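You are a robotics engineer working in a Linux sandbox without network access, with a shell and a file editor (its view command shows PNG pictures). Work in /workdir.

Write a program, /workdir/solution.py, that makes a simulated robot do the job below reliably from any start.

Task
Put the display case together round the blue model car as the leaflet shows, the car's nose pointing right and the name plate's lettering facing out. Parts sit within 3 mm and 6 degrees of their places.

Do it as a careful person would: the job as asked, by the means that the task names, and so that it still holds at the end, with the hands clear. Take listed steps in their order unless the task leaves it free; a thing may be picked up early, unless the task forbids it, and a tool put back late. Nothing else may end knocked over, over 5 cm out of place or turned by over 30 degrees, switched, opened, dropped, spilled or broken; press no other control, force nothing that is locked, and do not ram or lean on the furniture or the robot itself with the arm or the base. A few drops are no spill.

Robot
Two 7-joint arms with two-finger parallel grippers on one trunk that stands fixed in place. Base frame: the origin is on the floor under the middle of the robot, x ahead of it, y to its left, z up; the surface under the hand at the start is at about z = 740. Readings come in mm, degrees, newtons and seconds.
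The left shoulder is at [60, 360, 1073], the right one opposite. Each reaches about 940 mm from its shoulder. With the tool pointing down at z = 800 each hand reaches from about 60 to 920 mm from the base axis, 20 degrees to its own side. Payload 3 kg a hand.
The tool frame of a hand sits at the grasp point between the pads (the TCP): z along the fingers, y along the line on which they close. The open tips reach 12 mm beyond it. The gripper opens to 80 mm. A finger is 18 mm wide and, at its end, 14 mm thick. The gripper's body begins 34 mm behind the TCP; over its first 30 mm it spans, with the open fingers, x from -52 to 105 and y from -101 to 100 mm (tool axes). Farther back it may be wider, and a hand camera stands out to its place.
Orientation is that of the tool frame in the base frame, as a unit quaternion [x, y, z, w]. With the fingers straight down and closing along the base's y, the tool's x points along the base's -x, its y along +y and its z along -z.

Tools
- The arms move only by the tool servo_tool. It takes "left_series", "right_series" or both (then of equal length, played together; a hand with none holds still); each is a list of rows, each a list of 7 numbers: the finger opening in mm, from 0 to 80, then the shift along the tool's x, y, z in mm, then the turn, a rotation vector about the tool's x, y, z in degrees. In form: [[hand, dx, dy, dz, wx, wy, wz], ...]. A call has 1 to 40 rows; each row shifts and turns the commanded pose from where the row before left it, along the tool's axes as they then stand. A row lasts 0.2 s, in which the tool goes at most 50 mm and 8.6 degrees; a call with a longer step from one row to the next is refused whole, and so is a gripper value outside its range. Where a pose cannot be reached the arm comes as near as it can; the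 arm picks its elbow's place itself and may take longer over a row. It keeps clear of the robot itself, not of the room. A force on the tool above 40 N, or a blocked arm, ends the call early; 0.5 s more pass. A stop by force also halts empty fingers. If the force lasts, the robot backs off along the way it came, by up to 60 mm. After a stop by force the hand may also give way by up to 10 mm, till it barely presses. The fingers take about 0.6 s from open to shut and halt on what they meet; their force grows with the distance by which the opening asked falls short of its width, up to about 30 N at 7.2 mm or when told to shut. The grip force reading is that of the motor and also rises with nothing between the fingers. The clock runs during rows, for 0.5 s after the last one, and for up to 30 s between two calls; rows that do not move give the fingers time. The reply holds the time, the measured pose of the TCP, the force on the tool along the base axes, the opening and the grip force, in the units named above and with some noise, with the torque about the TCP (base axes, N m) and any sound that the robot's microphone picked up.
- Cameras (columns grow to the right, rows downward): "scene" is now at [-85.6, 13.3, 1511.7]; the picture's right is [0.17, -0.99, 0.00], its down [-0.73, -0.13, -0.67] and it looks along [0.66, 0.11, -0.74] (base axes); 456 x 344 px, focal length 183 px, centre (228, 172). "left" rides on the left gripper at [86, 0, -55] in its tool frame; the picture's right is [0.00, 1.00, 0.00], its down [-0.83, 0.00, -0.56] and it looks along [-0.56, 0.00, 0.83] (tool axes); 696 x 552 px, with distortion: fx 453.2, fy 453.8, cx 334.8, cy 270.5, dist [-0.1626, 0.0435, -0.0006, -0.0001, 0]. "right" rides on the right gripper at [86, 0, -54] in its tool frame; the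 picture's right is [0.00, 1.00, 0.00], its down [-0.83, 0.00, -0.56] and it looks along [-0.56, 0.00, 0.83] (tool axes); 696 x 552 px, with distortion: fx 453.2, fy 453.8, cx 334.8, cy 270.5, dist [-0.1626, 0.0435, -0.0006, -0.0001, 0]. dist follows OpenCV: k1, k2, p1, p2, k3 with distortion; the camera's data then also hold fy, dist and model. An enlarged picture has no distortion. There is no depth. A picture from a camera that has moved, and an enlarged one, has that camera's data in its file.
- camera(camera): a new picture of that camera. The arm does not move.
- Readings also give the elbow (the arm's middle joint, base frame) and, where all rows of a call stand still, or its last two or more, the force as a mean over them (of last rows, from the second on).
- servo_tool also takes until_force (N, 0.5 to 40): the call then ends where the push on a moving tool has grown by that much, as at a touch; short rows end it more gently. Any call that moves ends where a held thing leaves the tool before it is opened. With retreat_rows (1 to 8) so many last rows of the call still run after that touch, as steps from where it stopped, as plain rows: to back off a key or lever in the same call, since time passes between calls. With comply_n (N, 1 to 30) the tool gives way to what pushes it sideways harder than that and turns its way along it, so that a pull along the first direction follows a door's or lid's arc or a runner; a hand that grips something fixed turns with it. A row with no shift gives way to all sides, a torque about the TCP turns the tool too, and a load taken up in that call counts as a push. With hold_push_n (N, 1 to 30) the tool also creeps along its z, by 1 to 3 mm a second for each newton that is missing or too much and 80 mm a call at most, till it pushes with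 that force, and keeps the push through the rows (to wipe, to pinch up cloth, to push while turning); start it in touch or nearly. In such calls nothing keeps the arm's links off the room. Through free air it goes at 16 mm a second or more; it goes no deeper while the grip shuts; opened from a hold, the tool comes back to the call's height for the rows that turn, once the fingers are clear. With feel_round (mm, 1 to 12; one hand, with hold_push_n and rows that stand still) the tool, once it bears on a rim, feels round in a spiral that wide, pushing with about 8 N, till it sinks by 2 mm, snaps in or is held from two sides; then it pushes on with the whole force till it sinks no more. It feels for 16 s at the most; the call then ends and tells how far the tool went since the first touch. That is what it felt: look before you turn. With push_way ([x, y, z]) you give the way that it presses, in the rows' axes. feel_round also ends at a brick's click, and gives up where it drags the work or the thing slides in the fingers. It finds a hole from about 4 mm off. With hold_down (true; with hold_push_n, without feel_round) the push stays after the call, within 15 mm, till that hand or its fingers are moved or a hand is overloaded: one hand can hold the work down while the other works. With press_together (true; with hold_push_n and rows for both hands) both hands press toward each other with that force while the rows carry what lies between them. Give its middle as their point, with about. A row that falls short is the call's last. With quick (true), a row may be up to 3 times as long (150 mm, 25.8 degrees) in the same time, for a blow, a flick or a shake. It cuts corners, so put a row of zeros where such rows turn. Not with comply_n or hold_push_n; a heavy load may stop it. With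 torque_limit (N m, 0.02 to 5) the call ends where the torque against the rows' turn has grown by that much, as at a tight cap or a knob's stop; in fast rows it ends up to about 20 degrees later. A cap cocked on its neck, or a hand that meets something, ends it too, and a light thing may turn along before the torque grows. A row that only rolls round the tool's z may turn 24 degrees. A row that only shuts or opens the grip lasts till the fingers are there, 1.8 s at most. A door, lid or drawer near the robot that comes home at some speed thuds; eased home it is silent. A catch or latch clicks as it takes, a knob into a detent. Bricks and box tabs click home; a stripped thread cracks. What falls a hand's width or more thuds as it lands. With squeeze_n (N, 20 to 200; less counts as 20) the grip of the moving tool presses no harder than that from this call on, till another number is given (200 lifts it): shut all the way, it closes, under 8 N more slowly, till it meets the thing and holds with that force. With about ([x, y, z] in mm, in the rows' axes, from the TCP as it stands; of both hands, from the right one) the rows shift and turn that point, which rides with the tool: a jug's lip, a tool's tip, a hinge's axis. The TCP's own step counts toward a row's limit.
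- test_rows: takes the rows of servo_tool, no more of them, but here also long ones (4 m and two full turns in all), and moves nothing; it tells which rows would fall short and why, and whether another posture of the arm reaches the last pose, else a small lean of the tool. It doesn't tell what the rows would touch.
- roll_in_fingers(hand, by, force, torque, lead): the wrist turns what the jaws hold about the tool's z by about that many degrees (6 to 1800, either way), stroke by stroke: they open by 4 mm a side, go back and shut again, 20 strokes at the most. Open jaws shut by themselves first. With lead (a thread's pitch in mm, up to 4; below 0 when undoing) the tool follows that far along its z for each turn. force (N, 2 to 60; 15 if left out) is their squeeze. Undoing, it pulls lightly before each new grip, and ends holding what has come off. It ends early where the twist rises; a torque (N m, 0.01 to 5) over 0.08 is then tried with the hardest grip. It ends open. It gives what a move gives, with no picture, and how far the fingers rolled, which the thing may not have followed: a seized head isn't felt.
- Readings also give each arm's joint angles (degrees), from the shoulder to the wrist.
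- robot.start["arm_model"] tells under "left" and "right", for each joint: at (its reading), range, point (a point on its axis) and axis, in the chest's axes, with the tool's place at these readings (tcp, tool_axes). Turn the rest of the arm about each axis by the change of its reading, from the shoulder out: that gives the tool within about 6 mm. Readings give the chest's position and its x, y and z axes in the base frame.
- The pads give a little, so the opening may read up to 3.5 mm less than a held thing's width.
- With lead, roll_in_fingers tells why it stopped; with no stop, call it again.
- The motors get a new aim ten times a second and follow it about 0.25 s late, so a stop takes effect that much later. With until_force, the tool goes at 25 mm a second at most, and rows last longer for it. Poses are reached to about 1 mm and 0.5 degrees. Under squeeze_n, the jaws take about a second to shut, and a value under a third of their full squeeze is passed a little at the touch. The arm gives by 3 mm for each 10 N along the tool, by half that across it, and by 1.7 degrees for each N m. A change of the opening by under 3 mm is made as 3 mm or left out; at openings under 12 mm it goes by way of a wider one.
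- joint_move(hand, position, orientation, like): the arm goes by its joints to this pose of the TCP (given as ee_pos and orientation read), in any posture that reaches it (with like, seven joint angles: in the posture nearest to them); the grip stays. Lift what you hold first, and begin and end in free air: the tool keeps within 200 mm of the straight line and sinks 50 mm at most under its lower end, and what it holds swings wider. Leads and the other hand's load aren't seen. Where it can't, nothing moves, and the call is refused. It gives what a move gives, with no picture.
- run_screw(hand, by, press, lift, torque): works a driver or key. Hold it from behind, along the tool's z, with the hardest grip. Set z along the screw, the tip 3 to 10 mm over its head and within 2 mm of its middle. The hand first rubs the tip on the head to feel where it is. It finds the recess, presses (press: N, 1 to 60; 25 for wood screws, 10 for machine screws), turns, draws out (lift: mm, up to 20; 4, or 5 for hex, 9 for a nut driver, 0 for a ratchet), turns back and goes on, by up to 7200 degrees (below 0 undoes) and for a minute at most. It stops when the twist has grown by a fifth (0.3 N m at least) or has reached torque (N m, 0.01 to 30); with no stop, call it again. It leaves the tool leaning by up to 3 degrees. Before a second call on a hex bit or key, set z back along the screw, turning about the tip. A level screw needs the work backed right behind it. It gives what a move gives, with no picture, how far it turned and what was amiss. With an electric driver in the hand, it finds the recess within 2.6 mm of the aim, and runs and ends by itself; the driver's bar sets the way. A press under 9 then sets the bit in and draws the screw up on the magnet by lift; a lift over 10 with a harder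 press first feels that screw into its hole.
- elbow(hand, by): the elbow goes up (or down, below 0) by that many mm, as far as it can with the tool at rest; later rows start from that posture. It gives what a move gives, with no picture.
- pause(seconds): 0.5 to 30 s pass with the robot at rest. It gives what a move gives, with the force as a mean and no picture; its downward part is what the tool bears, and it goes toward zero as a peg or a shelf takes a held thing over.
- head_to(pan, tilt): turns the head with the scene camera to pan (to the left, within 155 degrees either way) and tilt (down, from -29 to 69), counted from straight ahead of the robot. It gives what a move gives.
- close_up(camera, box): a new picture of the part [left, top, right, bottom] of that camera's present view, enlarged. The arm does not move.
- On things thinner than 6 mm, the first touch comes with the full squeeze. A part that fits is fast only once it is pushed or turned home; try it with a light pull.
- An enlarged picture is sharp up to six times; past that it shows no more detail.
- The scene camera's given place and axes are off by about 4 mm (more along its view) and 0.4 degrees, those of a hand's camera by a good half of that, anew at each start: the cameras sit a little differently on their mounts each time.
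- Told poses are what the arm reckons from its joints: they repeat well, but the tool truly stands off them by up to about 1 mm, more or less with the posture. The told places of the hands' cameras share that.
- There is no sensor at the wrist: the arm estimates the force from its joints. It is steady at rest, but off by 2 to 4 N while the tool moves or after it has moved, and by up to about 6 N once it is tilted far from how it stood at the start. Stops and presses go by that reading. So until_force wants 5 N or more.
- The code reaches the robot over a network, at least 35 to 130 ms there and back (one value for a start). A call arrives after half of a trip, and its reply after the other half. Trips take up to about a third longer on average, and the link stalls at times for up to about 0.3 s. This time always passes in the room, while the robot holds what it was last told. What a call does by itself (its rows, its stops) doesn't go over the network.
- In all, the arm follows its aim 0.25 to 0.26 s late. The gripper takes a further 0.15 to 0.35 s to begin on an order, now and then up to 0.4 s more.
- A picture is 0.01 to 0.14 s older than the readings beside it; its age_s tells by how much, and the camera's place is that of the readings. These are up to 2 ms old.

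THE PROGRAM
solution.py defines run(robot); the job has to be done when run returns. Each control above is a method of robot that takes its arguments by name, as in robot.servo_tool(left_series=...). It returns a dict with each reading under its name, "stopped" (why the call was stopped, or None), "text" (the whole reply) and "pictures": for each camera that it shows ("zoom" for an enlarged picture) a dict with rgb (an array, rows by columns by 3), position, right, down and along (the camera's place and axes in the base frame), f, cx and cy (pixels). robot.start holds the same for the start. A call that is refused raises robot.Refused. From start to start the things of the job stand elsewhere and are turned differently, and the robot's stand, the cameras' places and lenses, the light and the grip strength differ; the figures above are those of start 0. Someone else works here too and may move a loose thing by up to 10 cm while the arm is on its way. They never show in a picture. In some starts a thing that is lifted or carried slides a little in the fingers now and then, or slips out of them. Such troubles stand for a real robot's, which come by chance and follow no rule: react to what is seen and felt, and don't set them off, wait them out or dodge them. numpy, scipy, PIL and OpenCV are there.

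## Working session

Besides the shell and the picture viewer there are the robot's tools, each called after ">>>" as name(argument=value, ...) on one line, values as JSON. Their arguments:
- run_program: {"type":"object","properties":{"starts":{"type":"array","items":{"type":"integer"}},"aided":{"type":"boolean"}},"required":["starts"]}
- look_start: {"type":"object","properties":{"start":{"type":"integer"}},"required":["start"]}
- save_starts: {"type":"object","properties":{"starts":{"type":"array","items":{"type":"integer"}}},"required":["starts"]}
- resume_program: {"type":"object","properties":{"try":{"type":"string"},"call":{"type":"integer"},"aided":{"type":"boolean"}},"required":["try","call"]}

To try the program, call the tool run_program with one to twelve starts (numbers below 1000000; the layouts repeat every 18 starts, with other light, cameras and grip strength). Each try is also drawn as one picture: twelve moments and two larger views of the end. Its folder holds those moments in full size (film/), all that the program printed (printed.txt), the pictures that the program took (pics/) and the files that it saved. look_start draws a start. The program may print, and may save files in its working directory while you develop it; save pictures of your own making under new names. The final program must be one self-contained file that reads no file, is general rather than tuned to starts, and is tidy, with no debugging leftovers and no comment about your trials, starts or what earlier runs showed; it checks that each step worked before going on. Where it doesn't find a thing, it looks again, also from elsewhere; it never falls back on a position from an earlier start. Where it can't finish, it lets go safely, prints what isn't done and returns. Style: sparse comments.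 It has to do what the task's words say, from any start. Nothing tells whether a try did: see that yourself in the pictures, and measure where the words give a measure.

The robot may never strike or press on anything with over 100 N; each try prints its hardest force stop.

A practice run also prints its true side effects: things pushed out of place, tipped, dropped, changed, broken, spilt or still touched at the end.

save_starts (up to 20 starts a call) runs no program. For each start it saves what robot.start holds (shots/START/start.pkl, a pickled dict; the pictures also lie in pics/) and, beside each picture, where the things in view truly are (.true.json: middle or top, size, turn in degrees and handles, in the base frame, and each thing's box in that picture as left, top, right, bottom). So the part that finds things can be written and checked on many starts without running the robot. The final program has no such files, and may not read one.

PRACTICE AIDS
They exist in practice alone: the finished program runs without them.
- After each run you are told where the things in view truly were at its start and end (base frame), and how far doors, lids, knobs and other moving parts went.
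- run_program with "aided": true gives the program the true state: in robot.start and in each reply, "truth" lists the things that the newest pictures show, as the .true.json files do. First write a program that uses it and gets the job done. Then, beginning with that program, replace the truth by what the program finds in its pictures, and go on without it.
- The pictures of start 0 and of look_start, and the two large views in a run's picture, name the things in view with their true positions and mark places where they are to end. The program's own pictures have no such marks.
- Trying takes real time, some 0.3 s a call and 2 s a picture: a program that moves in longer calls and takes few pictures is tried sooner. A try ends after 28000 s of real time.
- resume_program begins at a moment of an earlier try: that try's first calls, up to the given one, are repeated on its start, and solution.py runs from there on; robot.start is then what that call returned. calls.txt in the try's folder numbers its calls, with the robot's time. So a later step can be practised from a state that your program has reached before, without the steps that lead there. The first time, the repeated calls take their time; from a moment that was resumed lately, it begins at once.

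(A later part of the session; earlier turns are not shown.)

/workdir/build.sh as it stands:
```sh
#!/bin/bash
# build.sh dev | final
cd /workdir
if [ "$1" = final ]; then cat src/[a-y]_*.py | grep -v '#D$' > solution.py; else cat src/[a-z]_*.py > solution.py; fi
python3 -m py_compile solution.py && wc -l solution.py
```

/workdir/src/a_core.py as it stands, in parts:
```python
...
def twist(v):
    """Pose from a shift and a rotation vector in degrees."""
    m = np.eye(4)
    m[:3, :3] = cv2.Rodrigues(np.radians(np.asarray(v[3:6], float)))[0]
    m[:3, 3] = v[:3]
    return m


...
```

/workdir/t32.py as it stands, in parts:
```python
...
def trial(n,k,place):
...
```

```bash
cd /workdir && for d in runs/036_* runs/044_*; do echo -n "${d#runs/}: "; grep "plan name plate" $d/log.txt | tail -1 | cut -c1-170; done; cat t36.py
```

```text
036_start18:  903 #151 plan name plate left 0.95 4.10 [ 445.58 314.63 770.52 -26.08 14.81 0. -119.57] [ 1.5 -0. 12.6 23.51 23.51 87.75]
036_start19:  538 #107 plan name plate left 2.44 4.10 [453.54 352.4 771.56 11.2 -19.52 0. 29.76] [ 1.15 -0. 12.77 17.65 17.65 88.74]
036_start20:  536 #111 plan name plate left 0.98 3.60 [494.37 274.1 758.51 -0.14 -30.44 -0. -0.57] [ 1.5 -0. 10.1 23.51 23.51 87.75]
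036_start21:  530 #105 plan name plate left 0.68 4.10 [541.61 214.47 770.33 0.23 -30.3 0. 0.35] [ 1.5 -0. 12.6 23.51 23.51 87.75]
036_start22:  607 #119 plan name plate left 0.69 4.10 [542.63 165.36 771.93 -0.13 -29.97 -0. -0.19] [ 1.5 -0. 12.6 23.51 23.51 87.75]
036_start23:  522 #111 plan name plate left 0.86 3.60 [494.09 275.2 758.38 0.12 -29.97 0. 0.02] [ 1.5 -0. 10.1 23.51 23.51 87.75]
036_start24:  728 #140 plan name plate left 0.87 4.10 [472.77 206.57 770.91 -29.99 1.09 0. -92.08] [ 1.5 -0. 12.6 23.51 23.51 87.75]
036_start25:  575 #110 plan name plate left 2.23 4.10 [452.65 353.42 771.99 11.22 -19.38 0. 30.2 ] [ 1.15 -0. 12.77 17.65 17.65 88.74]
036_start26:  595 #119 plan name plate right 0.84 4.10 [392.16 134.57 760.41 -0.33 -30.13 -0. -0.33] [ 1.5 -0. 12.6 23.51 23.51 87.75]
044_start27: 1289 #168 plan name plate left 0.93 4.10 [ 395.05 215.1 770.68 -26.08 14.83 0. -119.62] [ 1.5 -0. 12.6 23.51 23.51 87.75]
044_start28:  571 #114 plan name plate left 0.64 4.10 [541.77 264.82 771.07 0.17 -30.29 0. 0.08] [ 1.5 -0. 12.6 23.51 23.51 87.75]
044_start29:  467 #100 plan name plate left 0.89 4.10 [ 567.84 283.54 770.87 -29.17 7.01 0. -103.5 ] [ 1.5 -0. 12.6 23.51 23.51 87.75]
044_start30:  752 #134 plan name plate left 0.60 4.10 [561.93 316.37 770.9 -1.03 -29.99 -0. -1.96] [ 1.5 -0. 12.6 23.51 23.51 87.75]
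044_start31:  506 #100 plan name plate left 0.87 4.10 [520.04 233.91 770.82 -29.58 4.98 0. -99.57] [ 1.5 -0. 12.6 23.51 23.51 87.75]
044_start32:  649 #132 plan name plate left 1.65 4.10 [490.59 275.11 759.26 0.06 -45. 0. 0.08] [ 2.12 -0. 12.12 35.18 35.18 84.92]
044_start33:  551 #111 plan name plate left 0.76 4.10 [491.83 185.83 760.19 0.18 -30.13 0. 0.34] [ 1.5 -0. 12.6 23.51 23.51 87.75]
044_start34:  111 #18 plan name plate right 1.01 4.10 [350.9 196.67 756.31 -0.01 -0. -0. -24.96] [ -3. -0. 10. 69.28 -69.28 -69.28]
044_start35:  568 #113 plan name plate left 0.67 4.10 [492.51 315.15 771.4 0.03 -22.68 0. -0.06] [ 1.15 -0. 12.77 17.65 17.65 88.74]
from t32 import *
C=[(10,7,pose(116,98,-4,90,0,75)),(10,8,pose(141,-108,-9,80,10,90)),(12,1,pose(233,39,-21,-83,98)),(10,0,pose(200,118,-15,-21,90)),(8,10,pose(-31,211,-16,20,0,90)),(8,10,pose(-31,211,-16,20,0,-90)),
 (8,10,pose(-150,60,-23,20,0,180)),(8,1,pose(167,73,1,95,90)),(2,2,pose(205,-30,-21,90,90)),(14,6,pose(112,-10,-3,90,0,75))]
F=pickle.load(open('tmp/fallen.pkl','rb')); C+=[F[i] for i in (4,6,8,9,12)]+pickle.load(open('tmp/behind.pkl','rb'))[:3]
if __name__=='__main__':
  for i in map(int,sys.argv[1:]): print(i,end=': '); trial(*C[i])
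```

```bash
cd /workdir && cat src/f_find.py && cat src/z_dev.py && cat drop.py
```

```text
# ---------------------------------------------------------------- finding things


Earlier = collections.namedtuple("Earlier", "arm place view poses")


class Scout(Cell):
    def survey(self):
        """Finds the kit from afar, then from close by with both hand cameras."""
        self.lay_out(self.find_kit())
        views = [self.measure_plinth(arm) for arm in self.arms]
        for part in self.parts:
            if part.shape in RACKED:
                part.pose = self.kit @ part.home
        foot = find_leaflet(views, self.kit)
        if foot is not None:
            self.leaflet.pose = self.kit @ foot @ pose(-8, pitch=LEAFLET_SLANT)

    def find_kit(self):
        score, kit = find_board(View(self.robot.start["pictures"]["scene"]))
        for pan, tilt in ((0, 50), (30, 45), (-30, 45), (0, 35)):
            if score < 0.4:
                self.robot.head_to(pan=pan, tilt=tilt)
                score, kit = find_board(View(self.robot.camera(camera="scene")["pictures"]["scene"]))
        if score < 0.4:
            raise Failure("the project board was not found")
        return kit

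    def measure_plinth(self, arm):
        """Finds how the camera sits on the hand, by the fingers that it sees, and where the plinth is."""
        for x, y, z, yaw in ((-45, 60, 175, -20), (-60, 0, 220, 0), (-40, 40, 150, -45)):
            self.travel(arm, self.kit @ tool(x, y * arm.side, z, yaw * arm.side))
            view = self.look(arm)
            bare, first, pads = copy.copy(view), copy.copy(arm.eye), Thing(PADS, arm.pose)
            bare.hands, bare.blockers, first.pose = [], [], view.told
            fingers = Fit([(first, pads), (bare, pads)], lambda v: [inv(view.told @ twist(v)) @ arm.pose] * 2,
                          (2, 2, 4, 0.1, 0.1, 0.15))
            view.pose = view.told @ twist(fingers.x)
            fit = locate(self.plinth, [view], (12, 10, 3, 0.1, 0.1, 2), starts=80)
            log("plinth", arm.name, fingers.matches, fingers.x, fit.match, fit.x)  #D
            if fingers.match > 0.45 and fit.match > 0.45:
                break
        else:
            raise Failure("the plinth was not found")
        felt = apply(fit.pose, grid(np.linspace(-5, 25, 6), np.linspace(-90, 90, 30), (0,)))
        colour = np.median(view.sample(view.pixels(felt)[None])[0], 0)
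        arm.mount, arm.camera = twist(fingers.x), inv(arm.pose) @ view.pose
        arm.white = view.white = colour / colour[1]
        share = 1 if arm is self.arms[0] else 0.5
        self.lay_out(self.kit @ pose(*fit.x[:3] * share, fit.x[5] * share))
        return view

    def laid_flat(self, part, place, view):
        """The ways in which the part can lie level on the bench so that it shows at about that place."""
        for level in part.shape.levelled(place):
            z = self.floor(place[None, :3, 3])[0] - part.at(level).heights()[0]
            yield shifted(level, view.ground(view.pixels(place[None, :3, 3]), z)[0])

    def overlook(self, arm, start, end):
        """Pictures of the ground that a part is to be carried over, to find it by if it falls."""
        self.park(arm.other)
        pictures, span = [], np.linspace(-100, 100, 7)
        for share in (0.7, 0.35, 0.1):
            area = (start + share * (end - start))[:3, 3] + grid(span, span, (0,))
            area[:, 2] = self.floor(area) + 3
            with contextlib.suppress(Trouble):
                self.visit(area, 310, [arm], [earlier.view for earlier in pictures])
                pictures.append(Earlier(arm, arm.aim, self.anchored(arm), {part: part.pose for part in self.parts}))
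        return pictures

    def in_picture(self, earlier, place):
        return earlier.view.inside(earlier.view.pixels(at_height(place, self.kit[2, 3])[:3, 3]), 70)

    def trace(self, part):
        """What has changed since the pictures that were taken before the part was handled, or None."""
        views, others = [], [other for other in self.parts if other is not part]
        for arm, place, earlier, poses in sorted(part.before, key=lambda e: not self.in_picture(e, part.last))[:3]:
            with contextlib.suppress(Trouble):
                self.park(arm.other)
                self.travel(arm, place)
                view = self.anchored(arm).since(earlier, self.kit[2, 3] - 10)
                view.old = part.at(poses[part])
                view.moved = [other.at(m) for other in others for m in (other.pose, poses[other])
                              if m is not None and other.pose is not poses[other]]
                views.append(view)
        solid = [self.plinth, self.holders] + [other for other in others if other.pose is not None and other.shape.opaque]
        return Trace(views, solid, self.floor) if views else None

    def misfit(self, part):
        """How far the part is from its place, in mm; two degrees count as one mm."""
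        goal = self.goal(part)
        return min(np.max(np.array(apart(part.pose @ turn, goal)) / (1, 2)) for turn in part.shape.turns)

    def possible(self, part):
        """Whether the part would rest on something there and not be where something else is."""
        others = [other for other in self.parts if other.pose is not None and other is not part.original]
        gap = min(part.gap(thing) for thing in [*self.solid, *others])
        beneath = min((part.at(raised(part.pose, 10)).gap(other) for other in others if other.shape is CAR), default=0)
        return self.misfit(part) < 2.5 or (
            min(gap, beneath) > -4 - part.shape.radius / 20 and min(gap, part.gap(self.holders)) < 8
            and part.gap(self.leaflet) > -15
            and all(other.covers(part.points(), 4 if other.shape in PANES else 1.5).mean() < 0.6 for other in others))

    def recognise(self, part, views, guesses=(), trace=None):
        """The pose that fits the views best and is possible at all, or None."""
        search = Search(views[-1], part.shape)
        best = (0.0, None)
        near = [locate(part.model(guess), views, (8, 8, 8, 10, 5, 5), starts=60).pose for guess in guesses]
        for guess in [*guesses, *near, *search.candidates(self.floor)]:
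            free = locate(part.model(guess), views, (4, 4, 4, 3, 3, 3), starts=10)
            fits = [(free, 0.0)] + [(locate(part.model(flat), views, (3, 3, 0.8, 0.1, 0.1, 3), pose(*flat[:3, 3]), 10), 0.06)
                                    for flat in self.laid_flat(part, free.pose, views[-1])]
            for fit, bonus in fits:
                paint, change = search.painted(fit.pose[None])[0], trace.support(fit.pose) if trace else 0
                score = fit.match + 0.15 * paint + 0.4 * change + bonus
                shown = (fit.matches[-1] > 0.4 and paint > 0.2 and change > -0.15
                         or part.shape in PANES and fit.match > 0.3 and change > 0.3)
                if fit.count > 25 and shown and score > best[0] and self.possible(part.at(fit.pose)):
                    best = (score, fit.pose)
                    note = (fit.matches, paint, change, bonus)  #D
        log("recognise", part.name, *((note, untwist(inv(self.kit) @ best[1])) if best[0] else ()))  #D
        return best[1] if best[0] > 0.55 else None

    def confirm(self, part, guesses, trace, far=None):
        """Looks closely at where the part seems to be, and takes its pose once two looks in a row agree."""
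        views, last = ([far], guesses[0]) if far else ([], None)
        for _ in range(4):
            arm = self.visit(part.at(guesses[0]).points(), max(190, 2 * part.shape.radius), unlike=views, part=part)
            views.append(self.anchored(arm))
            changes = trace.views if part.shape in PANES and not far else []
            place = self.recognise(part, changes + views[-2:], guesses, trace)
            if place is None and (far or len(views) > 2):
                break
            agreed = place is not None and last is not None and len(distinct([place, last], part.shape, (20, 25))) < 2
            guesses, last = (guesses, last) if place is None else ([place], place)
            if agreed and part.shape is PLATE:
                ways = [place @ turn for turn in LONG_PANE.turns]
                evidence = np.array([plate_evidence(views[bool(far):], way) for way in ways])
                place, agreed = ways[evidence.argmax()], np.diff(np.sort(evidence))[-1] >= 1
                log("evidence", evidence)  #D
            if agreed:
                part.pose = place
                verdict(self, part)  #D
                return True
        return False

    def find(self, part):
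        """Looks for what has changed, then where the part was last, then over the whole bench."""
        trace = self.trace(part)
        for guess in trace.guesses[:2] if trace else ():
            log("trace", part.name, trace.support(guess), untwist(inv(self.kit) @ guess))  #D
            rolls = (0, 30, 60) if part.shape is POST else (0,)
            with contextlib.suppress(Trouble):
                if trace.support(guess) > 0.1 and self.confirm(part, [guess @ pose(yaw=roll) for roll in rolls], trace):
                    return
        last = apply(inv(self.kit), part.last[:3, 3]) if part.last is not None else part.home[:3, 3]
        tiles = sorted(grid((-110, 70), np.arange(-500, 501, 200), (0,)), key=lambda p: np.linalg.norm(p - last))
        guesses, far = [place for place in [part.last] + part.tried[-1:] if place is not None], []
        for i, (x, y, _) in enumerate([last, last] + tiles + tiles):
            area = apply(self.kit, grid(x + np.linspace(-110, 110, 5), y + np.linspace(-110, 110, 5), (BOARD,)))
            # The second time round, the earlier pictures are no longer trusted.
            trace = trace if i < 2 + len(tiles) else None
            with contextlib.suppress(Trouble):
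                far = [self.anchored(self.visit(area, 340, unlike=far if i == 1 or i > 13 else ()))]
                place = self.recognise(part, far, guesses, trace)
                if place is not None and self.confirm(part, [place], trace, far[0]):
                    return
        raise Failure(f"the {part.name} was not found")


import pickle, time
np.set_printoptions(precision=2, suppress=True, linewidth=250)
_dev = {"n": 0, "t": 0, "truth": None}


def log(*a):
    def f(v):
        if isinstance(v, (float, np.floating)): return "%.2f" % v
        if isinstance(v, tuple): return "(" + " ".join(map(f, v)) + ")"
        return " ".join(str(v).split())
    with open("log.txt", "a") as o: o.write("%4.0f #%d " % (_dev["t"], _dev["n"]) + " ".join(map(f, a)) + "\n")


def keep(cell, arm, view):
    _dev["n"] += 1
    d = dict(_dev["pic"], arm=arm.name, mount=arm.mount, offset=arm.offset, white=arm.white, kit=cell.kit, plinth=cell.plinth.pose, truth=_dev["truth"],
             arms={a.name: (a.pose, a.width) for a in cell.arms}, held=arm.held, load=arm.load and cell.parts.index(arm.load),
             parts=[(p.pose, p.seated) for p in cell.parts])
    d["rgb"] = cv2.imencode(".png", np.asarray(d["rgb"]))[1]
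    pickle.dump(d, open("v%03d.pkl" % _dev["n"], "wb"))


def verdict(cell, part):
    key = part.name.replace("corner ", "").replace("name ", "").split()[0]
    t = min((t for t in _dev["truth"] or [] if key in t["name"]), key=lambda t: np.linalg.norm(t["centre"] - part.pose[:3, 3]), default=None)
    log("FOUND", part.name, (inv(cell.kit) @ part.pose)[:3, 3].round(), "tilt %.0f" % np.degrees(np.arccos(min(1, abs(part.pose[2, 2])))),
        *(("true", t["tilt"], "err", (part.pose[:3, 3] - t["centre"]).round(1)) if t else ()))


_call = Arm.call


def _logged(self, control, **arguments):
    r = _call(self, control, **arguments)
    _dev["t"] = r.get("time", _dev["t"])
    if control == "camera": _dev["pic"], _dev["truth"] = r["pictures"][self.name], r.get("truth")
    if control == "close_up": _dev["pic"] = r["pictures"]["zoom"]
    extra = [l[:200] for l in r["text"].split("\n") if control not in ("camera", "close_up") and not l.startswith(("left_", "right_", "time", "chest", "head", "left joints", "right joints", "stopped", "stops so far", "hardest press"))]
    if extra or r.get("stopped") and "as much as was asked" not in r.get("stopped") or control == "joint_move":
        log("!!", control, self.name, r.get("stopped"), extra, self.pose[:3, 3], self.joints)
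    if self.side < 0: _dev["elbow"] = min(_dev.get("elbow", 0), self.elbow[1])
    if self.load and control == "servo_tool": _dev["carry"] = _dev.get("carry", 0) + 1
    return r


Arm.call = _logged
_print = print


def print(*a):
    log("PRINT", *a)
    if not str(a[0]).startswith("#D"): _print(*a)


_run = run


def run(robot):
    try:
        _run(robot)
    except Exception:
        import traceback
        open("log.txt", "a").write(traceback.format_exc()[-1200:])
        _print("CRASH")
    finally:
        log("END elbow", _dev.get("elbow"), "cpu", time.process_time())
        r = robot.camera(camera="scene")
        pickle.dump(dict(r["pictures"]["scene"], truth=r.get("truth")), open("end.pkl", "wb"))


# dev: let go of each part once, some rows after it was gripped
_rng = np.random.default_rng(int(time.time() * 1000) % 100000)
_CHANCE = {POST: 0.4, CAR: 0.5, LONG_PANE: 0.8, SHORT_PANE: 0.8, LID: 0.5, PLATE: 0.5}
_play, _fuse, _bring = Arm.play, {}, Builder.bring


def _playing(self, rows, **options):
    part = self.load
    if part and part not in _fuse:
        _fuse[part] = int(_rng.uniform(9, 19)) if _rng.random() < _CHANCE[part.shape] else -1
    if part and _fuse[part] >= 0 and not options and not self.other.load:
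        k = _fuse[part]
        _fuse[part] = k - len(rows) if k >= len(rows) else -1
        if k < len(rows):
            rows = [r if i < max(k - 2, 0) else [min(80, self.width + 8)] + r[1:] for i, r in enumerate(rows[:k + 2])]
            _play(self, rows)
            self.call("pause", seconds=1)
            log("PRINT INJECT", part.name, k, self.pose[:3, 3])
            return "left the tool"
    return _play(self, rows, **options)


def _bringing(self, part, *a, **k):
    if getattr(part, "failed", False): return
    try:
        _bring(self, part, *a, **k)
    except Failure as e:
        print("FAILURE", e)
        part.failed = True
        if part.shape is POST or any(arm.load for arm in self.arms): raise


Arm.play, Builder.bring = _playing, _bringing
```

```bash
cd /workdir; cat > t42.py <<'E'
from t32 import *
trial(9,10,twist([-178.9,131.9,-25.8,66.0,-74.1,-74.1]))
E
(timeout 560 python t36.py 4 5 6 > tmp/a.txt 2>&1 & timeout 560 python t42.py > tmp/b.txt 2>&1; wait; cat tmp/a.txt tmp/b.txt)
```

```text
4: 8 10 [-31. 211. -16.] tilt 90 True cpu 17 NUDGE(-43,187) plate:R-70/23e(c4.1 w76) via(-160,160,120) plate:L-150/23e(c4.1 w76)
5: 8 10 [-31. 211. -16.] tilt 90 True cpu 10 NUDGE(-43,187) plate:L-70/15e(c4.1 w76) via(-160,80,-90) plate:R-0/30e(c4.1 w76) left test short [ 339.   95.  906.    0.  -75.    0. -180.]
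6: 8 10 [-150.   60.  -23.] tilt 0 True cpu 145 plate:R20 via(-160,80,90) plate:R180/45e(c3.6 w76) via(-160,80,-90) plate:R180e(c4.1 w76) via(-160,80,-90) plate:R-0/30e(c4.1 w76)
9 10 [-179.  132.  -26.] tilt 90 True cpu 90 plate:R83 via(-160,40,-90) plate:L0/23e(c4.1 w76) via(-160,120,120) plate:L-150/23e(c4.1 w76)
```

```bash
cd /workdir && ./build.sh dev
```

```text
1991 solution.py
```

>>> run_program(starts=[36,37,38,39,40,41,42,43,44,45,46,47])

```text
start 36: the program ran to its end; ended at 672 s after 491 calls; force stops 0; side effects: none; picture: runs/045_start36/film.png
truly, at the start (base frame, mm): slotted corner post middle [665.0, 205.0, 793.0], turned -90.0 degrees; slotted corner post middle [665.0, 155.0, 793.0], turned -90.0 degrees; slotted corner post middle [665.0, 105.0, 793.0], turned -90.0 degrees; slotted corner post middle [665.0, 55.0, 793.0], turned -90.0 degrees; blue model car middle [541.0, -185.0, 774.0], turned 0.0 degrees; long clear pane middle [540.0, -60.0, 784.0], turned 0.0 degrees; long clear pane middle [540.0, -100.0, 784.0], turned 0.0 degrees; short clear pane middle [652.0, 300.0, 784.0], turned 0.0 degrees; short clear pane middle [652.0, 260.0, 784.0], turned 0.0 degrees; clear case lid middle [553.0, 445.0, 766.0], turned -138.0 degrees; name plate middle [490.0, 283.0, 759.0], turned 0.0 degrees; case plinth middle [507.0, 115.0, 765.0], turned -90.0 degrees; display case project board middle [560.0, 105.0, 754.0], turned -90.0 degrees; display case leaflet middle [864.0, 160.0, 873.0], turned -81.0 degrees
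truly, at the end (base frame, mm): slotted corner post middle [571.0, 225.0, 797.0], turned 0.0 degrees; slotted corner post middle [463.0, 225.0, 797.0], turned 0.0 degrees; slotted corner post middle [463.0, 5.0, 797.0], turned -90.0 degrees; slotted corner post middle [571.0, 5.0, 797.0], turned -90.0 degrees; blue model car middle [518.0, 115.0, 796.0], turned -90.0 degrees; long clear pane middle [571.0, 115.0, 806.0], turned -90.0 degrees; long clear pane middle [463.0, 115.0, 806.0], turned 90.0 degrees; short clear pane middle [517.0, 225.0, 806.0], turned 0.0 degrees; short clear pane middle [518.0, 5.0, 806.0], turned 0.0 degrees; clear case lid middle [517.0, 116.0, 849.0], turned -90.0 degrees; name plate middle [439.0, 115.0, 781.0], turned -90.0 degrees; folded blue t-shirt middle [660.0, 803.0, 771.0], turned -89.0 degrees; folded blue t-shirt middle [663.0, 807.0, 750.0], turned -91.0 degrees
the name plate is not where it was
The display case is complete.

start 37: the program ran to its end; ended at 631 s after 466 calls; force stops 0; side effects: none; picture: runs/045_start37/film.png
truly, at the start (base frame, mm): slotted corner post middle [615.0, 205.0, 793.0], turned -90.0 degrees; slotted corner post middle [615.0, 155.0, 793.0], turned -90.0 degrees; slotted corner post middle [615.0, 105.0, 793.0], turned -90.0 degrees; slotted corner post middle [615.0, 55.0, 793.0], turned -90.0 degrees; blue model car middle [534.0, -262.0, 769.0], turned -133.0 degrees; long clear pane middle [490.0, -60.0, 784.0], turned 0.0 degrees; long clear pane middle [490.0, -100.0, 784.0], turned 0.0 degrees; short clear pane middle [602.0, 300.0, 784.0], turned 0.0 degrees; short clear pane middle [602.0, 260.0, 784.0], turned 0.0 degrees; clear case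 lid middle [569.0, 452.0, 766.0], turned 110.0 degrees; name plate middle [500.0, 285.0, 759.0], turned -2.0 degrees; case plinth middle [457.0, 115.0, 765.0], turned -90.0 degrees; display case project board middle [510.0, 105.0, 754.0], turned -90.0 degrees
truly, at the end (base frame, mm): slotted corner post middle [521.0, 225.0, 797.0], turned 0.0 degrees; slotted corner post middle [413.0, 225.0, 797.0], turned 0.0 degrees; slotted corner post middle [413.0, 5.0, 797.0], turned -90.0 degrees; slotted corner post middle [521.0, 5.0, 797.0], turned -90.0 degrees; blue model car middle [467.0, 114.0, 796.0], turned -90.0 degrees; long clear pane middle [521.0, 115.0, 806.0], turned 90.0 degrees; long clear pane middle [413.0, 114.0, 806.0], turned 90.0 degrees; short clear pane middle [468.0, 225.0, 806.0], turned 0.0 degrees; short clear pane middle [467.0, 5.0, 806.0], turned 1.0 degrees; clear case lid middle [467.0, 115.0, 849.0], turned 90.0 degrees; name plate middle [389.0, 115.0, 781.0], turned -90.0 degrees; folded blue t-shirt middle [610.0, 803.0, 771.0], turned -89.0 degrees; folded blue t-shirt middle [613.0, 807.0, 750.0], turned -91.0 degrees
the long pane did not go home
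the short pane did not go home
The display case is complete.

start 38: the program ran to its end; ended at 826 s after 625 calls; force stops 0; side effects: none; picture: runs/045_start38/film.png
truly, at the start (base frame, mm): slotted corner post middle [815.0, 205.0, 793.0], turned -90.0 degrees; slotted corner post middle [815.0, 155.0, 793.0], turned -90.0 degrees; slotted corner post middle [815.0, 105.0, 793.0], turned -90.0 degrees; slotted corner post middle [815.0, 55.0, 793.0], turned -90.0 degrees; blue model car middle [653.0, -257.0, 769.0], turned -113.0 degrees; long clear pane middle [690.0, -60.0, 784.0], turned 0.0 degrees; long clear pane middle [690.0, -100.0, 784.0], turned 0.0 degrees; short clear pane middle [802.0, 300.0, 784.0], turned 0.0 degrees; short clear pane middle [802.0, 260.0, 784.0], turned 0.0 degrees; clear case lid middle [644.0, 413.0, 766.0], turned -10.0 degrees; name plate middle [626.0, 276.0, 759.0], turned -9.0 degrees; case plinth middle [657.0, 115.0, 765.0], turned -90.0 degrees; display case project board middle [710.0, 105.0, 754.0], turned -90.0 degrees
truly, at the end (base frame, mm): slotted corner post middle [721.0, 225.0, 797.0], turned 0.0 degrees; slotted corner post middle [613.0, 225.0, 797.0], turned -90.0 degrees; slotted corner post middle [613.0, 5.0, 797.0], turned -90.0 degrees; slotted corner post middle [721.0, 5.0, 797.0], turned -90.0 degrees; blue model car middle [667.0, 115.0, 796.0], turned -90.0 degrees; long clear pane middle [721.0, 115.0, 806.0], turned -90.0 degrees; long clear pane middle [614.0, 115.0, 806.0], turned 90.0 degrees; short clear pane middle [667.0, 225.0, 806.0], turned 0.0 degrees; short clear pane middle [667.0, 5.0, 806.0], turned 0.0 degrees; clear case lid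 middle [668.0, 115.0, 849.0], turned -90.0 degrees; name plate middle [589.0, 115.0, 781.0], turned -90.0 degrees
the corner post did not go home
the corner post did not go home
the corner post did not go home
the corner post did not go home
the corner post did not go home
the corner post did not go home
the long pane slipped from the fingers
The display case is complete.

start 39: the program ran to its end; ended at 740 s after 558 calls; force stops 0; side effects: none; picture: runs/045_start39/film.png
truly, at the start (base frame, mm): slotted corner post middle [765.0, 105.0, 793.0], turned -90.0 degrees; slotted corner post middle [765.0, 55.0, 793.0], turned -90.0 degrees; slotted corner post middle [765.0, 5.0, 793.0], turned -90.0 degrees; slotted corner post middle [765.0, -45.0, 793.0], turned -90.0 degrees; blue model car middle [696.0, -341.0, 769.0], turned -100.0 degrees; long clear pane middle [640.0, -160.0, 784.0], turned 0.0 degrees; long clear pane middle [640.0, -200.0, 784.0], turned 0.0 degrees; short clear pane middle [752.0, 200.0, 784.0], turned 0.0 degrees; short clear pane middle [752.0, 160.0, 784.0], turned 0.0 degrees; clear case lid middle [606.0, 366.0, 765.0], turned -19.0 degrees; name plate middle [590.0, 183.0, 759.0], turned 0.0 degrees; case plinth middle [607.0, 15.0, 765.0], turned -90.0 degrees; display case project board middle [660.0, 5.0, 754.0], turned -90.0 degrees
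truly, at the end (base frame, mm): slotted corner post middle [671.0, 125.0, 797.0], turned 0.0 degrees; slotted corner post middle [563.0, 125.0, 797.0], turned 0.0 degrees; slotted corner post middle [563.0, -95.0, 797.0], turned -90.0 degrees; slotted corner post middle [671.0, -95.0, 797.0], turned -180.0 degrees; blue model car middle [618.0, 16.0, 796.0], turned -90.0 degrees; long clear pane middle [671.0, 15.0, 806.0], turned 90.0 degrees; long clear pane middle [563.0, 15.0, 806.0], turned 90.0 degrees; short clear pane middle [618.0, 125.0, 806.0], turned 0.0 degrees; short clear pane middle [617.0, -95.0, 806.0], turned 0.0 degrees; clear case lid middle [618.0, 15.0, 849.0], turned -90.0 degrees; name plate middle [539.0, 15.0, 781.0], turned -90.0 degrees
the short pane slipped from the fingers
the left arm fell short
The display case is complete.

start 40: the program ran to its end; ended at 644 s after 462 calls; force stops 0; side effects: none; picture: runs/045_start40/film.png
truly, at the start (base frame, mm): slotted corner post middle [765.0, 55.0, 793.0], turned -90.0 degrees; slotted corner post middle [765.0, 5.0, 793.0], turned -90.0 degrees; slotted corner post middle [765.0, -45.0, 793.0], turned -90.0 degrees; slotted corner post middle [765.0, -95.0, 793.0], turned -90.0 degrees; blue model car middle [648.0, -384.0, 769.0], turned -86.0 degrees; long clear pane middle [640.0, -210.0, 784.0], turned 0.0 degrees; long clear pane middle [640.0, -250.0, 784.0], turned 0.0 degrees; short clear pane middle [752.0, 150.0, 784.0], turned 0.0 degrees; short clear pane middle [752.0, 110.0, 784.0], turned 0.0 degrees; clear case lid middle [572.0, 316.0, 764.0], turned 165.0 degrees; name plate middle [553.0, 143.0, 759.0], turned -19.0 degrees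; case plinth middle [607.0, -35.0, 765.0], turned -90.0 degrees; display case project board middle [660.0, -45.0, 754.0], turned -90.0 degrees
truly, at the end (base frame, mm): slotted corner post middle [671.0, 75.0, 797.0], turned 0.0 degrees; slotted corner post middle [563.0, 75.0, 797.0], turned -180.0 degrees; slotted corner post middle [563.0, -145.0, 797.0], turned -90.0 degrees; slotted corner post middle [671.0, -145.0, 797.0], turned 180.0 degrees; blue model car middle [617.0, -35.0, 796.0], turned -90.0 degrees; long clear pane middle [672.0, -35.0, 806.0], turned 90.0 degrees; long clear pane middle [563.0, -35.0, 806.0], turned 90.0 degrees; short clear pane middle [618.0, 75.0, 806.0], turned 0.0 degrees; short clear pane middle [617.0, -145.0, 806.0], turned 0.0 degrees; clear case lid middle [617.0, -35.0, 849.0], turned 90.0 degrees; name plate middle [539.0, -34.0, 781.0], turned -90.0 degrees
the corner post did not go home
The display case is complete.

start 41: the program ran to its end; ended at 709 s after 567 calls; force stops 0; side effects: none; picture: runs/045_start41/film.png
truly, at the start (base frame, mm): slotted corner post middle [815.0, 205.0, 793.0], turned -90.0 degrees; slotted corner post middle [815.0, 155.0, 793.0], turned -90.0 degrees; slotted corner post middle [815.0, 105.0, 793.0], turned -90.0 degrees; slotted corner post middle [815.0, 55.0, 793.0], turned -90.0 degrees; blue model car middle [724.0, -248.0, 769.0], turned 126.0 degrees; long clear pane middle [690.0, -60.0, 784.0], turned 0.0 degrees; long clear pane middle [690.0, -100.0, 784.0], turned 0.0 degrees; short clear pane middle [802.0, 300.0, 784.0], turned 0.0 degrees; short clear pane middle [802.0, 260.0, 784.0], turned 0.0 degrees; clear case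 lid middle [641.0, 467.0, 766.0], turned 103.0 degrees; name plate middle [640.0, 283.0, 759.0], turned 0.0 degrees; case plinth middle [657.0, 115.0, 765.0], turned -90.0 degrees; display case project board middle [710.0, 105.0, 754.0], turned -90.0 degrees
truly, at the end (base frame, mm): slotted corner post middle [737.0, 225.0, 797.0], turned -94.0 degrees; slotted corner post middle [630.0, 232.0, 797.0], turned -93.0 degrees; slotted corner post middle [615.0, 13.0, 797.0], turned -94.0 degrees; slotted corner post middle [723.0, 6.0, 797.0], turned -94.0 degrees; blue model car middle [676.0, 117.0, 796.0], turned -93.0 degrees; long clear pane middle [730.0, 116.0, 806.0], turned -94.0 degrees; long clear pane middle [580.0, 148.0, 770.0], turned -94.0 degrees; short clear pane middle [802.0, 300.0, 784.0], turned 0.0 degrees; short clear pane middle [802.0, 260.0, 784.0], turned 0.0 degrees; clear case lid middle [641.0, 468.0, 766.0], turned 103.0 degrees; name plate middle [497.0, 276.0, 749.0], turned -90.0 degrees
the corner post did not go home
the long pane slipped from the fingers
the grip on the long pane failed
the long pane did not go home
the long pane did not go home
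the long pane did not go home
the long pane did not go home
the long pane did not go home
Stopped: the long pane cannot be set down as it is held
the long pane cannot be set down as it is held
the long pane cannot be set down as it is held
the long pane cannot be set down as it is held
the long pane cannot be set down as it is held
Not done: long pane, short pane, short pane, lid, name plate

start 42: the program ran to its end; ended at 543 s after 410 calls; force stops 0; side effects: none; picture: runs/045_start42/film.png
truly, at the start (base frame, mm): slotted corner post middle [665.0, 105.0, 793.0], turned -90.0 degrees; slotted corner post middle [665.0, 55.0, 793.0], turned -90.0 degrees; slotted corner post middle [665.0, 5.0, 793.0], turned -90.0 degrees; slotted corner post middle [665.0, -45.0, 793.0], turned -90.0 degrees; blue model car middle [541.0, -285.0, 774.0], turned 0.0 degrees; long clear pane middle [540.0, -160.0, 784.0], turned 0.0 degrees; long clear pane middle [540.0, -200.0, 784.0], turned 0.0 degrees; short clear pane middle [652.0, 200.0, 784.0], turned 0.0 degrees; short clear pane middle [652.0, 160.0, 784.0], turned 0.0 degrees; clear case lid middle [627.0, 343.0, 765.0], turned 13.0 degrees; name plate middle [472.0, 202.0, 759.0], turned 178.0 degrees; case plinth middle [507.0, 15.0, 765.0], turned -90.0 degrees; display case project board middle [560.0, 5.0, 754.0], turned -90.0 degrees; display case leaflet middle [857.0, -35.0, 873.0], turned -88.0 degrees
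truly, at the end (base frame, mm): slotted corner post middle [571.0, 125.0, 797.0], turned 0.0 degrees; slotted corner post middle [463.0, 125.0, 797.0], turned 0.0 degrees; slotted corner post middle [463.0, -95.0, 797.0], turned -90.0 degrees; slotted corner post middle [571.0, -95.0, 797.0], turned -180.0 degrees; blue model car middle [517.0, 15.0, 796.0], turned -90.0 degrees; long clear pane middle [571.0, 15.0, 806.0], turned 90.0 degrees; long clear pane middle [463.0, 15.0, 806.0], turned 90.0 degrees; short clear pane middle [517.0, 125.0, 806.0], turned 0.0 degrees; short clear pane middle [517.0, -95.0, 806.0], turned 0.0 degrees; clear case lid middle [518.0, 15.0, 849.0], turned 90.0 degrees; name plate middle [439.0, 16.0, 781.0], turned -90.0 degrees
The display case is complete.

start 43: the program ran to its end; ended at 666 s after 473 calls; force stops 0; side effects: none; picture: runs/045_start43/film.png
truly, at the start (base frame, mm): slotted corner post middle [615.0, 205.0, 793.0], turned -90.0 degrees; slotted corner post middle [615.0, 155.0, 793.0], turned -90.0 degrees; slotted corner post middle [615.0, 105.0, 793.0], turned -90.0 degrees; slotted corner post middle [615.0, 55.0, 793.0], turned -90.0 degrees; blue model car middle [471.0, -256.0, 769.0], turned 47.0 degrees; long clear pane middle [490.0, -60.0, 784.0], turned 0.0 degrees; long clear pane middle [490.0, -100.0, 784.0], turned 0.0 degrees; short clear pane middle [602.0, 300.0, 784.0], turned 0.0 degrees; short clear pane middle [602.0, 260.0, 784.0], turned 0.0 degrees; clear case lid middle [486.0, 481.0, 765.0], turned 144.0 degrees; name plate middle [440.0, 283.0, 759.0], turned 0.0 degrees; case plinth middle [457.0, 115.0, 765.0], turned -90.0 degrees;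 display case project board middle [510.0, 105.0, 754.0], turned -90.0 degrees; display case leaflet middle [826.0, 168.0, 873.0], turned -101.0 degrees
truly, at the end (base frame, mm): slotted corner post middle [521.0, 225.0, 797.0], turned 0.0 degrees; slotted corner post middle [413.0, 225.0, 797.0], turned 0.0 degrees; slotted corner post middle [413.0, 5.0, 797.0], turned -90.0 degrees; slotted corner post middle [521.0, 5.0, 797.0], turned -90.0 degrees; blue model car middle [468.0, 114.0, 796.0], turned -90.0 degrees; long clear pane middle [521.0, 115.0, 806.0], turned 90.0 degrees; long clear pane middle [414.0, 115.0, 806.0], turned 90.0 degrees; short clear pane middle [467.0, 225.0, 806.0], turned 0.0 degrees; short clear pane middle [468.0, 5.0, 806.0], turned 0.0 degrees; clear case lid middle [467.0, 116.0, 849.0], turned 90.0 degrees; name plate middle [389.0, 115.0, 781.0], turned -90.0 degrees
The display case is complete.

start 44: the program ran to its end; ended at 615 s after 438 calls; force stops 0; side effects: none; picture: runs/045_start44/film.png
truly, at the start (base frame, mm): slotted corner post middle [715.0, 105.0, 793.0], turned -90.0 degrees; slotted corner post middle [715.0, 55.0, 793.0], turned -90.0 degrees; slotted corner post middle [715.0, 5.0, 793.0], turned -90.0 degrees; slotted corner post middle [715.0, -45.0, 793.0], turned -90.0 degrees; blue model car middle [566.0, -357.0, 769.0], turned -97.0 degrees; long clear pane middle [590.0, -160.0, 784.0], turned 0.0 degrees; long clear pane middle [590.0, -200.0, 784.0], turned 0.0 degrees; short clear pane middle [702.0, 200.0, 784.0], turned 0.0 degrees; short clear pane middle [702.0, 160.0, 784.0], turned 0.0 degrees; clear case lid middle [501.0, 311.0, 766.0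], turned 173.0 degrees; name plate middle [540.0, 183.0, 759.0], turned 0.0 degrees; case plinth middle [557.0, 15.0, 765.0], turned -90.0 degrees; display case project board middle [610.0, 5.0, 754.0], turned -90.0 degrees; display case leaflet middle [911.0, 70.0, 873.0], turned -94.0 degrees
truly, at the end (base frame, mm): slotted corner post middle [621.0, 125.0, 797.0], turned 0.0 degrees; slotted corner post middle [513.0, 125.0, 797.0], turned 0.0 degrees; slotted corner post middle [513.0, -95.0, 797.0], turned -90.0 degrees; slotted corner post middle [621.0, -95.0, 797.0], turned -180.0 degrees; blue model car middle [568.0, 15.0, 796.0], turned -90.0 degrees; long clear pane middle [621.0, 15.0, 806.0], turned 90.0 degrees; long clear pane middle [513.0, 15.0, 806.0], turned 90.0 degrees; short clear pane middle [567.0, 125.0, 806.0], turned 0.0 degrees; short clear pane middle [567.0, -95.0, 806.0], turned 0.0 degrees; clear case lid middle [568.0, 15.0, 849.0], turned 90.0 degrees; name plate middle [489.0, 15.0, 781.0], turned -90.0 degrees
The display case is complete.

start 45: the program ran to its end; ended at 734 s after 535 calls; force stops 0; side effects: none; picture: runs/045_start45/film.png
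truly, at the start (base frame, mm): slotted corner post middle [615.0, 105.0, 793.0], turned -90.0 degrees; slotted corner post middle [615.0, 55.0, 793.0], turned -90.0 degrees; slotted corner post middle [615.0, 5.0, 793.0], turned -90.0 degrees; slotted corner post middle [615.0, -45.0, 793.0], turned -90.0 degrees; blue model car middle [462.0, -364.0, 769.0], turned 114.0 degrees; long clear pane middle [490.0, -160.0, 784.0], turned 0.0 degrees; long clear pane middle [490.0, -200.0, 784.0], turned 0.0 degrees; short clear pane middle [602.0, 200.0, 784.0], turned 0.0 degrees; short clear pane middle [602.0, 160.0, 784.0], turned 0.0 degrees; clear case lid middle [460.0, 349.0, 764.0], turned 5.0 degrees; name plate middle [393.0, 193.0, 759.0], turned -142.0 degrees; display case leaflet middle [816.0, 142.0, 873.0], turned -83.0 degrees; display case project board middle [510.0, 5.0, 754.0], turned -90.0 degrees; case plinth middle [457.0, 15.0, 765.0], turned -90.0 degrees
truly, at the end (base frame, mm): slotted corner post middle [521.0, 125.0, 797.0], turned 1.0 degrees; slotted corner post middle [413.0, 125.0, 797.0], turned 0.0 degrees; slotted corner post middle [413.0, -95.0, 797.0], turned -90.0 degrees; slotted corner post middle [521.0, -95.0, 797.0], turned -180.0 degrees; blue model car middle [468.0, 16.0, 796.0], turned -90.0 degrees; long clear pane middle [522.0, 15.0, 806.0], turned 90.0 degrees; long clear pane middle [413.0, 15.0, 806.0], turned 90.0 degrees; short clear pane middle [467.0, 125.0, 806.0], turned 0.0 degrees; short clear pane middle [467.0, -95.0, 806.0], turned 0.0 degrees; clear case lid middle [467.0, 15.0, 849.0], turned 90.0 degrees; name plate middle [389.0, 15.0, 781.0], turned -90.0 degrees; folded blue t-shirt middle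 [610.0, 703.0, 771.0], turned -89.0 degrees; folded blue t-shirt middle [613.0, 707.0, 750.0], turned -91.0 degrees
the name plate is not where it was
The display case is complete.

start 46: the program ran to its end; ended at 707 s after 546 calls; force stops 0; side effects: none; picture: runs/045_start46/film.png
truly, at the start (base frame, mm): slotted corner post middle [765.0, 155.0, 793.0], turned -90.0 degrees; slotted corner post middle [765.0, 105.0, 793.0], turned -90.0 degrees; slotted corner post middle [765.0, 55.0, 793.0], turned -90.0 degrees; slotted corner post middle [765.0, 5.0, 793.0], turned -90.0 degrees; blue model car middle [641.0, -235.0, 774.0], turned 0.0 degrees; long clear pane middle [640.0, -110.0, 784.0], turned 0.0 degrees; long clear pane middle [640.0, -150.0, 784.0], turned 0.0 degrees; short clear pane middle [752.0, 250.0, 784.0], turned 0.0 degrees; short clear pane middle [752.0, 210.0, 784.0], turned 0.0 degrees; clear case lid middle [677.0, 390.0, 766.0], turned -6.0 degrees; name plate middle [609.0, 273.0, 759.0], turned -25.0 degrees; case plinth middle [607.0, 65.0, 765.0], turned -90.0 degrees; display case project board middle [660.0, 55.0, 754.0], turned -90.0 degrees
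truly, at the end (base frame, mm): slotted corner post middle [671.0, 175.0, 797.0], turned 0.0 degrees; slotted corner post middle [563.0, 175.0, 797.0], turned 0.0 degrees; slotted corner post middle [563.0, -45.0, 797.0], turned -90.0 degrees; slotted corner post middle [671.0, -45.0, 797.0], turned 0.0 degrees; blue model car middle [618.0, 66.0, 796.0], turned -90.0 degrees; long clear pane middle [672.0, 65.0, 806.0], turned 90.0 degrees; long clear pane middle [563.0, 65.0, 806.0], turned 90.0 degrees; short clear pane middle [617.0, 175.0, 806.0], turned 0.0 degrees; short clear pane middle [617.0, -45.0, 806.0], turned 0.0 degrees; clear case lid middle [617.0, 65.0, 849.0], turned -90.0 degrees; name plate middle [539.0, 65.0, 781.0], turned -89.0 degrees
the name plate slipped from the fingers
The display case is complete.

start 47: the program ran to its end; ended at 900 s after 686 calls; force stops 0; side effects: none; picture: runs/045_start47/film.png
truly, at the start (base frame, mm): slotted corner post middle [715.0, 205.0, 793.0], turned -90.0 degrees; slotted corner post middle [715.0, 155.0, 793.0], turned -90.0 degrees; slotted corner post middle [715.0, 105.0, 793.0], turned -90.0 degrees; slotted corner post middle [715.0, 55.0, 793.0], turned -90.0 degrees; blue model car middle [586.0, -253.0, 774.0], turned 156.0 degrees; long clear pane middle [590.0, -60.0, 784.0], turned 0.0 degrees; long clear pane middle [590.0, -100.0, 784.0], turned 0.0 degrees; short clear pane middle [702.0, 300.0, 784.0], turned 0.0 degrees; short clear pane middle [702.0, 260.0, 784.0], turned 0.0 degrees; clear case lid middle [587.0, 452.0, 766.0], turned -129.0 degrees; name plate middle [567.0, 279.0, 759.0], turned 167.0 degrees; case plinth middle [557.0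, 115.0, 765.0], turned -90.0 degrees; display case project board middle [610.0, 105.0, 754.0], turned -90.0 degrees; display case leaflet middle [920.0, 54.0, 873.0], turned -89.0 degrees
truly, at the end (base frame, mm): slotted corner post middle [620.0, 225.0, 797.0], turned 0.0 degrees; slotted corner post middle [513.0, 224.0, 797.0], turned 0.0 degrees; slotted corner post middle [513.0, 4.0, 797.0], turned -90.0 degrees; slotted corner post middle [621.0, 5.0, 797.0], turned 0.0 degrees; blue model car middle [567.0, 114.0, 796.0], turned -90.0 degrees; long clear pane middle [621.0, 115.0, 806.0], turned -90.0 degrees; long clear pane middle [513.0, 114.0, 806.0], turned 90.0 degrees; short clear pane middle [567.0, 224.0, 806.0], turned 0.0 degrees; short clear pane middle [567.0, 5.0, 806.0], turned 0.0 degrees; clear case lid middle [567.0, 115.0, 849.0], turned -90.0 degrees; name plate middle [489.0, 114.0, 781.0], turned -90.0 degrees
the long pane did not go home
the long pane did not go home
the long pane did not go home
the long pane did not go home
the long pane did not go home
the long pane did not go home
the long pane did not go home
the long pane did not go home
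the long pane did not go home
the long pane did not go home
The display case is complete.
```

```bash
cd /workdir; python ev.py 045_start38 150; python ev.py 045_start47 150
```

```text
== 045_start38 [' 826 #160 END elbow -374.00 cpu 79.40']
  204 #42 down True 15.13 [ 0.29 0.53 15.13 -0.19 -0.11 -0.18] [ 0.3 -0.8 -0.8]
  206 #42 the post did not go home
  223 #46 down True 14.04 [-0.18 -0.31 14.04 -0.09 0.13 0.15] [ 0.7 -1.4 1. ]
  225 #46 the post did not go home
  242 #50 down True 14.22 [-0.25 -0.51 14.22 0.33 -0.16 -0.01] [1.3 0. 1.4]
  243 #50 the post did not go home
  260 #54 down True 15.65 [ 0.31 0.59 15.65 0.09 0.12 -0.1 ] [-0.2 -2.2 -0.4]
  262 #54 the post did not go home
  279 #58 down True 14.51 [-0.64 0.13 14.51 -0.12 0.03 0.21] [ 1. -1.5 1.9]
  281 #58 the post did not go home
  299 #62 down True 15.60 [ 1.33 -0.7 15.6 0.23 -0.25 -0.02] [-0.9 -0.9 1.2]
  301 #62 the post did not go home
  318 #66 down True -0.17 [-0.28 1.61 -0.17 -0.04 -0.01 0.28] [ 0.3 -1.7 0.8]
  547 #110 !! servo_tool right stopped in row 6 (right hand): the held thing left the tool; the commanded pose is now the measured one [] [690.32 -99.29
  574 #115 FOUND long pane [ 33. -215. 12.] tilt 0
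  780 #153 plan name plate right 1.11 4.10
  826 #160 The display case is complete.
== 045_start47 [' 900 #195 END elbow -367.20 cpu 94.94']
  338 #67 down True 11.49 [ 1.49 -0.53 11.49 -0.02 -0.24 0.21] [ 0.3 4.6 -1.1]
  341 #67 the long pane did not go home
  349 #71 inspect long pane 200 [0.75 0.63 0.57 0.46] [1.48 0.62 3.84 1.07 3.44 0.01] [ 0.25 -0.28 0.7 ] SLID
  360 #75 down True 34.09 [-0.57 -0.54 34.09 0.02 0.81 0.13] [-0.9 0.8 0.7]
  362 #75 the long pane did not go home
  371 #79 inspect long pane 195 [0.69 0.63 0.88 0.63] [ 1.88 -0.18 -3.19 0.82 17.25 -0.16] [ 0.21 -0.03 0.56] SLID
  382 #83 down True 32.94 [-2.24 -0.47 32.94 -0.3 -0.79 -0.01] [-0.3 -0.2 1.5]
  385 #83 the long pane did not go home
  399 #87 inspect long pane 137 [0.62 0.7 0.73 0.71] [ -2.74 -1.06 -0.99 0.21 -19.66 -0.05] [ 0.79 -0.47 -0.17] SLID
  407 #91 down True 17.93 [ 1.41 1.29 17.93 -0.27 0.13 0.11] [-0.5 -0.4 1.1]
  409 #91 the long pane did not go home
  431 #95 down True 34.38 [-0.34 2.53 34.38 -0.02 0.54 0.06] [-0.4 0.2 1.8]
  434 #95 the long pane did not go home
  446 #99 inspect long pane 158 [0.68 0.79 0.69 0.84] [-1.38 -0.91 -2.21 0.21 18.4 -0.05] [-0.06 0.23 -0.28] SLID
  455 #103 down True 17.95 [ 1.56 -0.91 17.95 0.11 -0.01 0.23] [-2.9 -0.2 0. ]
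  456 #103 the long pane did not go home
  466 #107 inspect long pane 139 [0.67 0.78 0.97 0.86] [-3.1 -0.13 1.33 -0.14 -0.08 0.03] [1.04 0.09 0.13] SLID
  475 #111 down True 18.38 [ 0.31 1.74 18.38 0.03 0.03 0.15] [-2.8 0.4 0.1]
  477 #111 the long pane did not go home
  543 #121 touch [-0.65 0.05 1.57 -0.35 -0.05 0.19]
  552 #121 meeting right [394.22 -11.85 984.71 45.76 15.65 0. -8.35] [ 485.78 11.85 959.27 -45.76 15.65 0. -171.65] [ 31.2 -4.5 3.4 143.4 68.4 51. -7.9]
  585 #128 inspect long pane 150 [0.59 0.68 0.78 0.39] [-0.06 0.67 -3.29 -0.17 0.91 0.13] [ 0.08 -0.02 0.97] SLID
  598 #132 down True 31.25 [-0.86 0.27 31.25 0.06 -0.66 0.36] [-0.1 -1. 4.4]
  600 #132 the long pane did not go home
  614 #136 inspect long pane 163 [0.62 0.74 0.87 0.71] [ -1.59 -0.71 -0.05 -0.38 -19.19 0.04] [0.54 0.1 0.45] SLID
  618 #140 inspect long pane 107 [0.66 0.82 0.97 0.97] [-2.86 -0.42 1.16 0.06 -0.26 0.01] [ 0.64 -0.01 1.59] SLID
  625 #144 down True 17.92 [ 0.55 -1.41 17.92 -0.04 -0.04 0.06] [-0.3 0.1 1.5]
  626 #144 the long pane did not go home
  638 #144 meeting left [ 525.57 21.43 956.65 -70.45 -8.89 -0. -104.66] [514.43 -21.43 987.33 70.45 -8.89 0. -75.23] [ 26.8 12.1 -3.2 133.9 105.5 57.7 -
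  679 #151 down True 56.54 [-1.03 -0.05 56.54 0.11 0.17 0.12] [ 0.1 0.4 -0.6]
  681 #151 the long pane did not go home
  688 #155 inspect long pane 141 [0.62 0.7 0.92 0.8 ] [-2.26 -0.18 1.05 0.02 9.64 0.27] [0.18 0.48 0.09] SLID
  742 #169 anchor right 1025 0.61 [-4.57 -0.95 -0.71 -0.01 0.34 0.23] [0.07 0.19 0.23]
  900 #195 The display case is complete.
```

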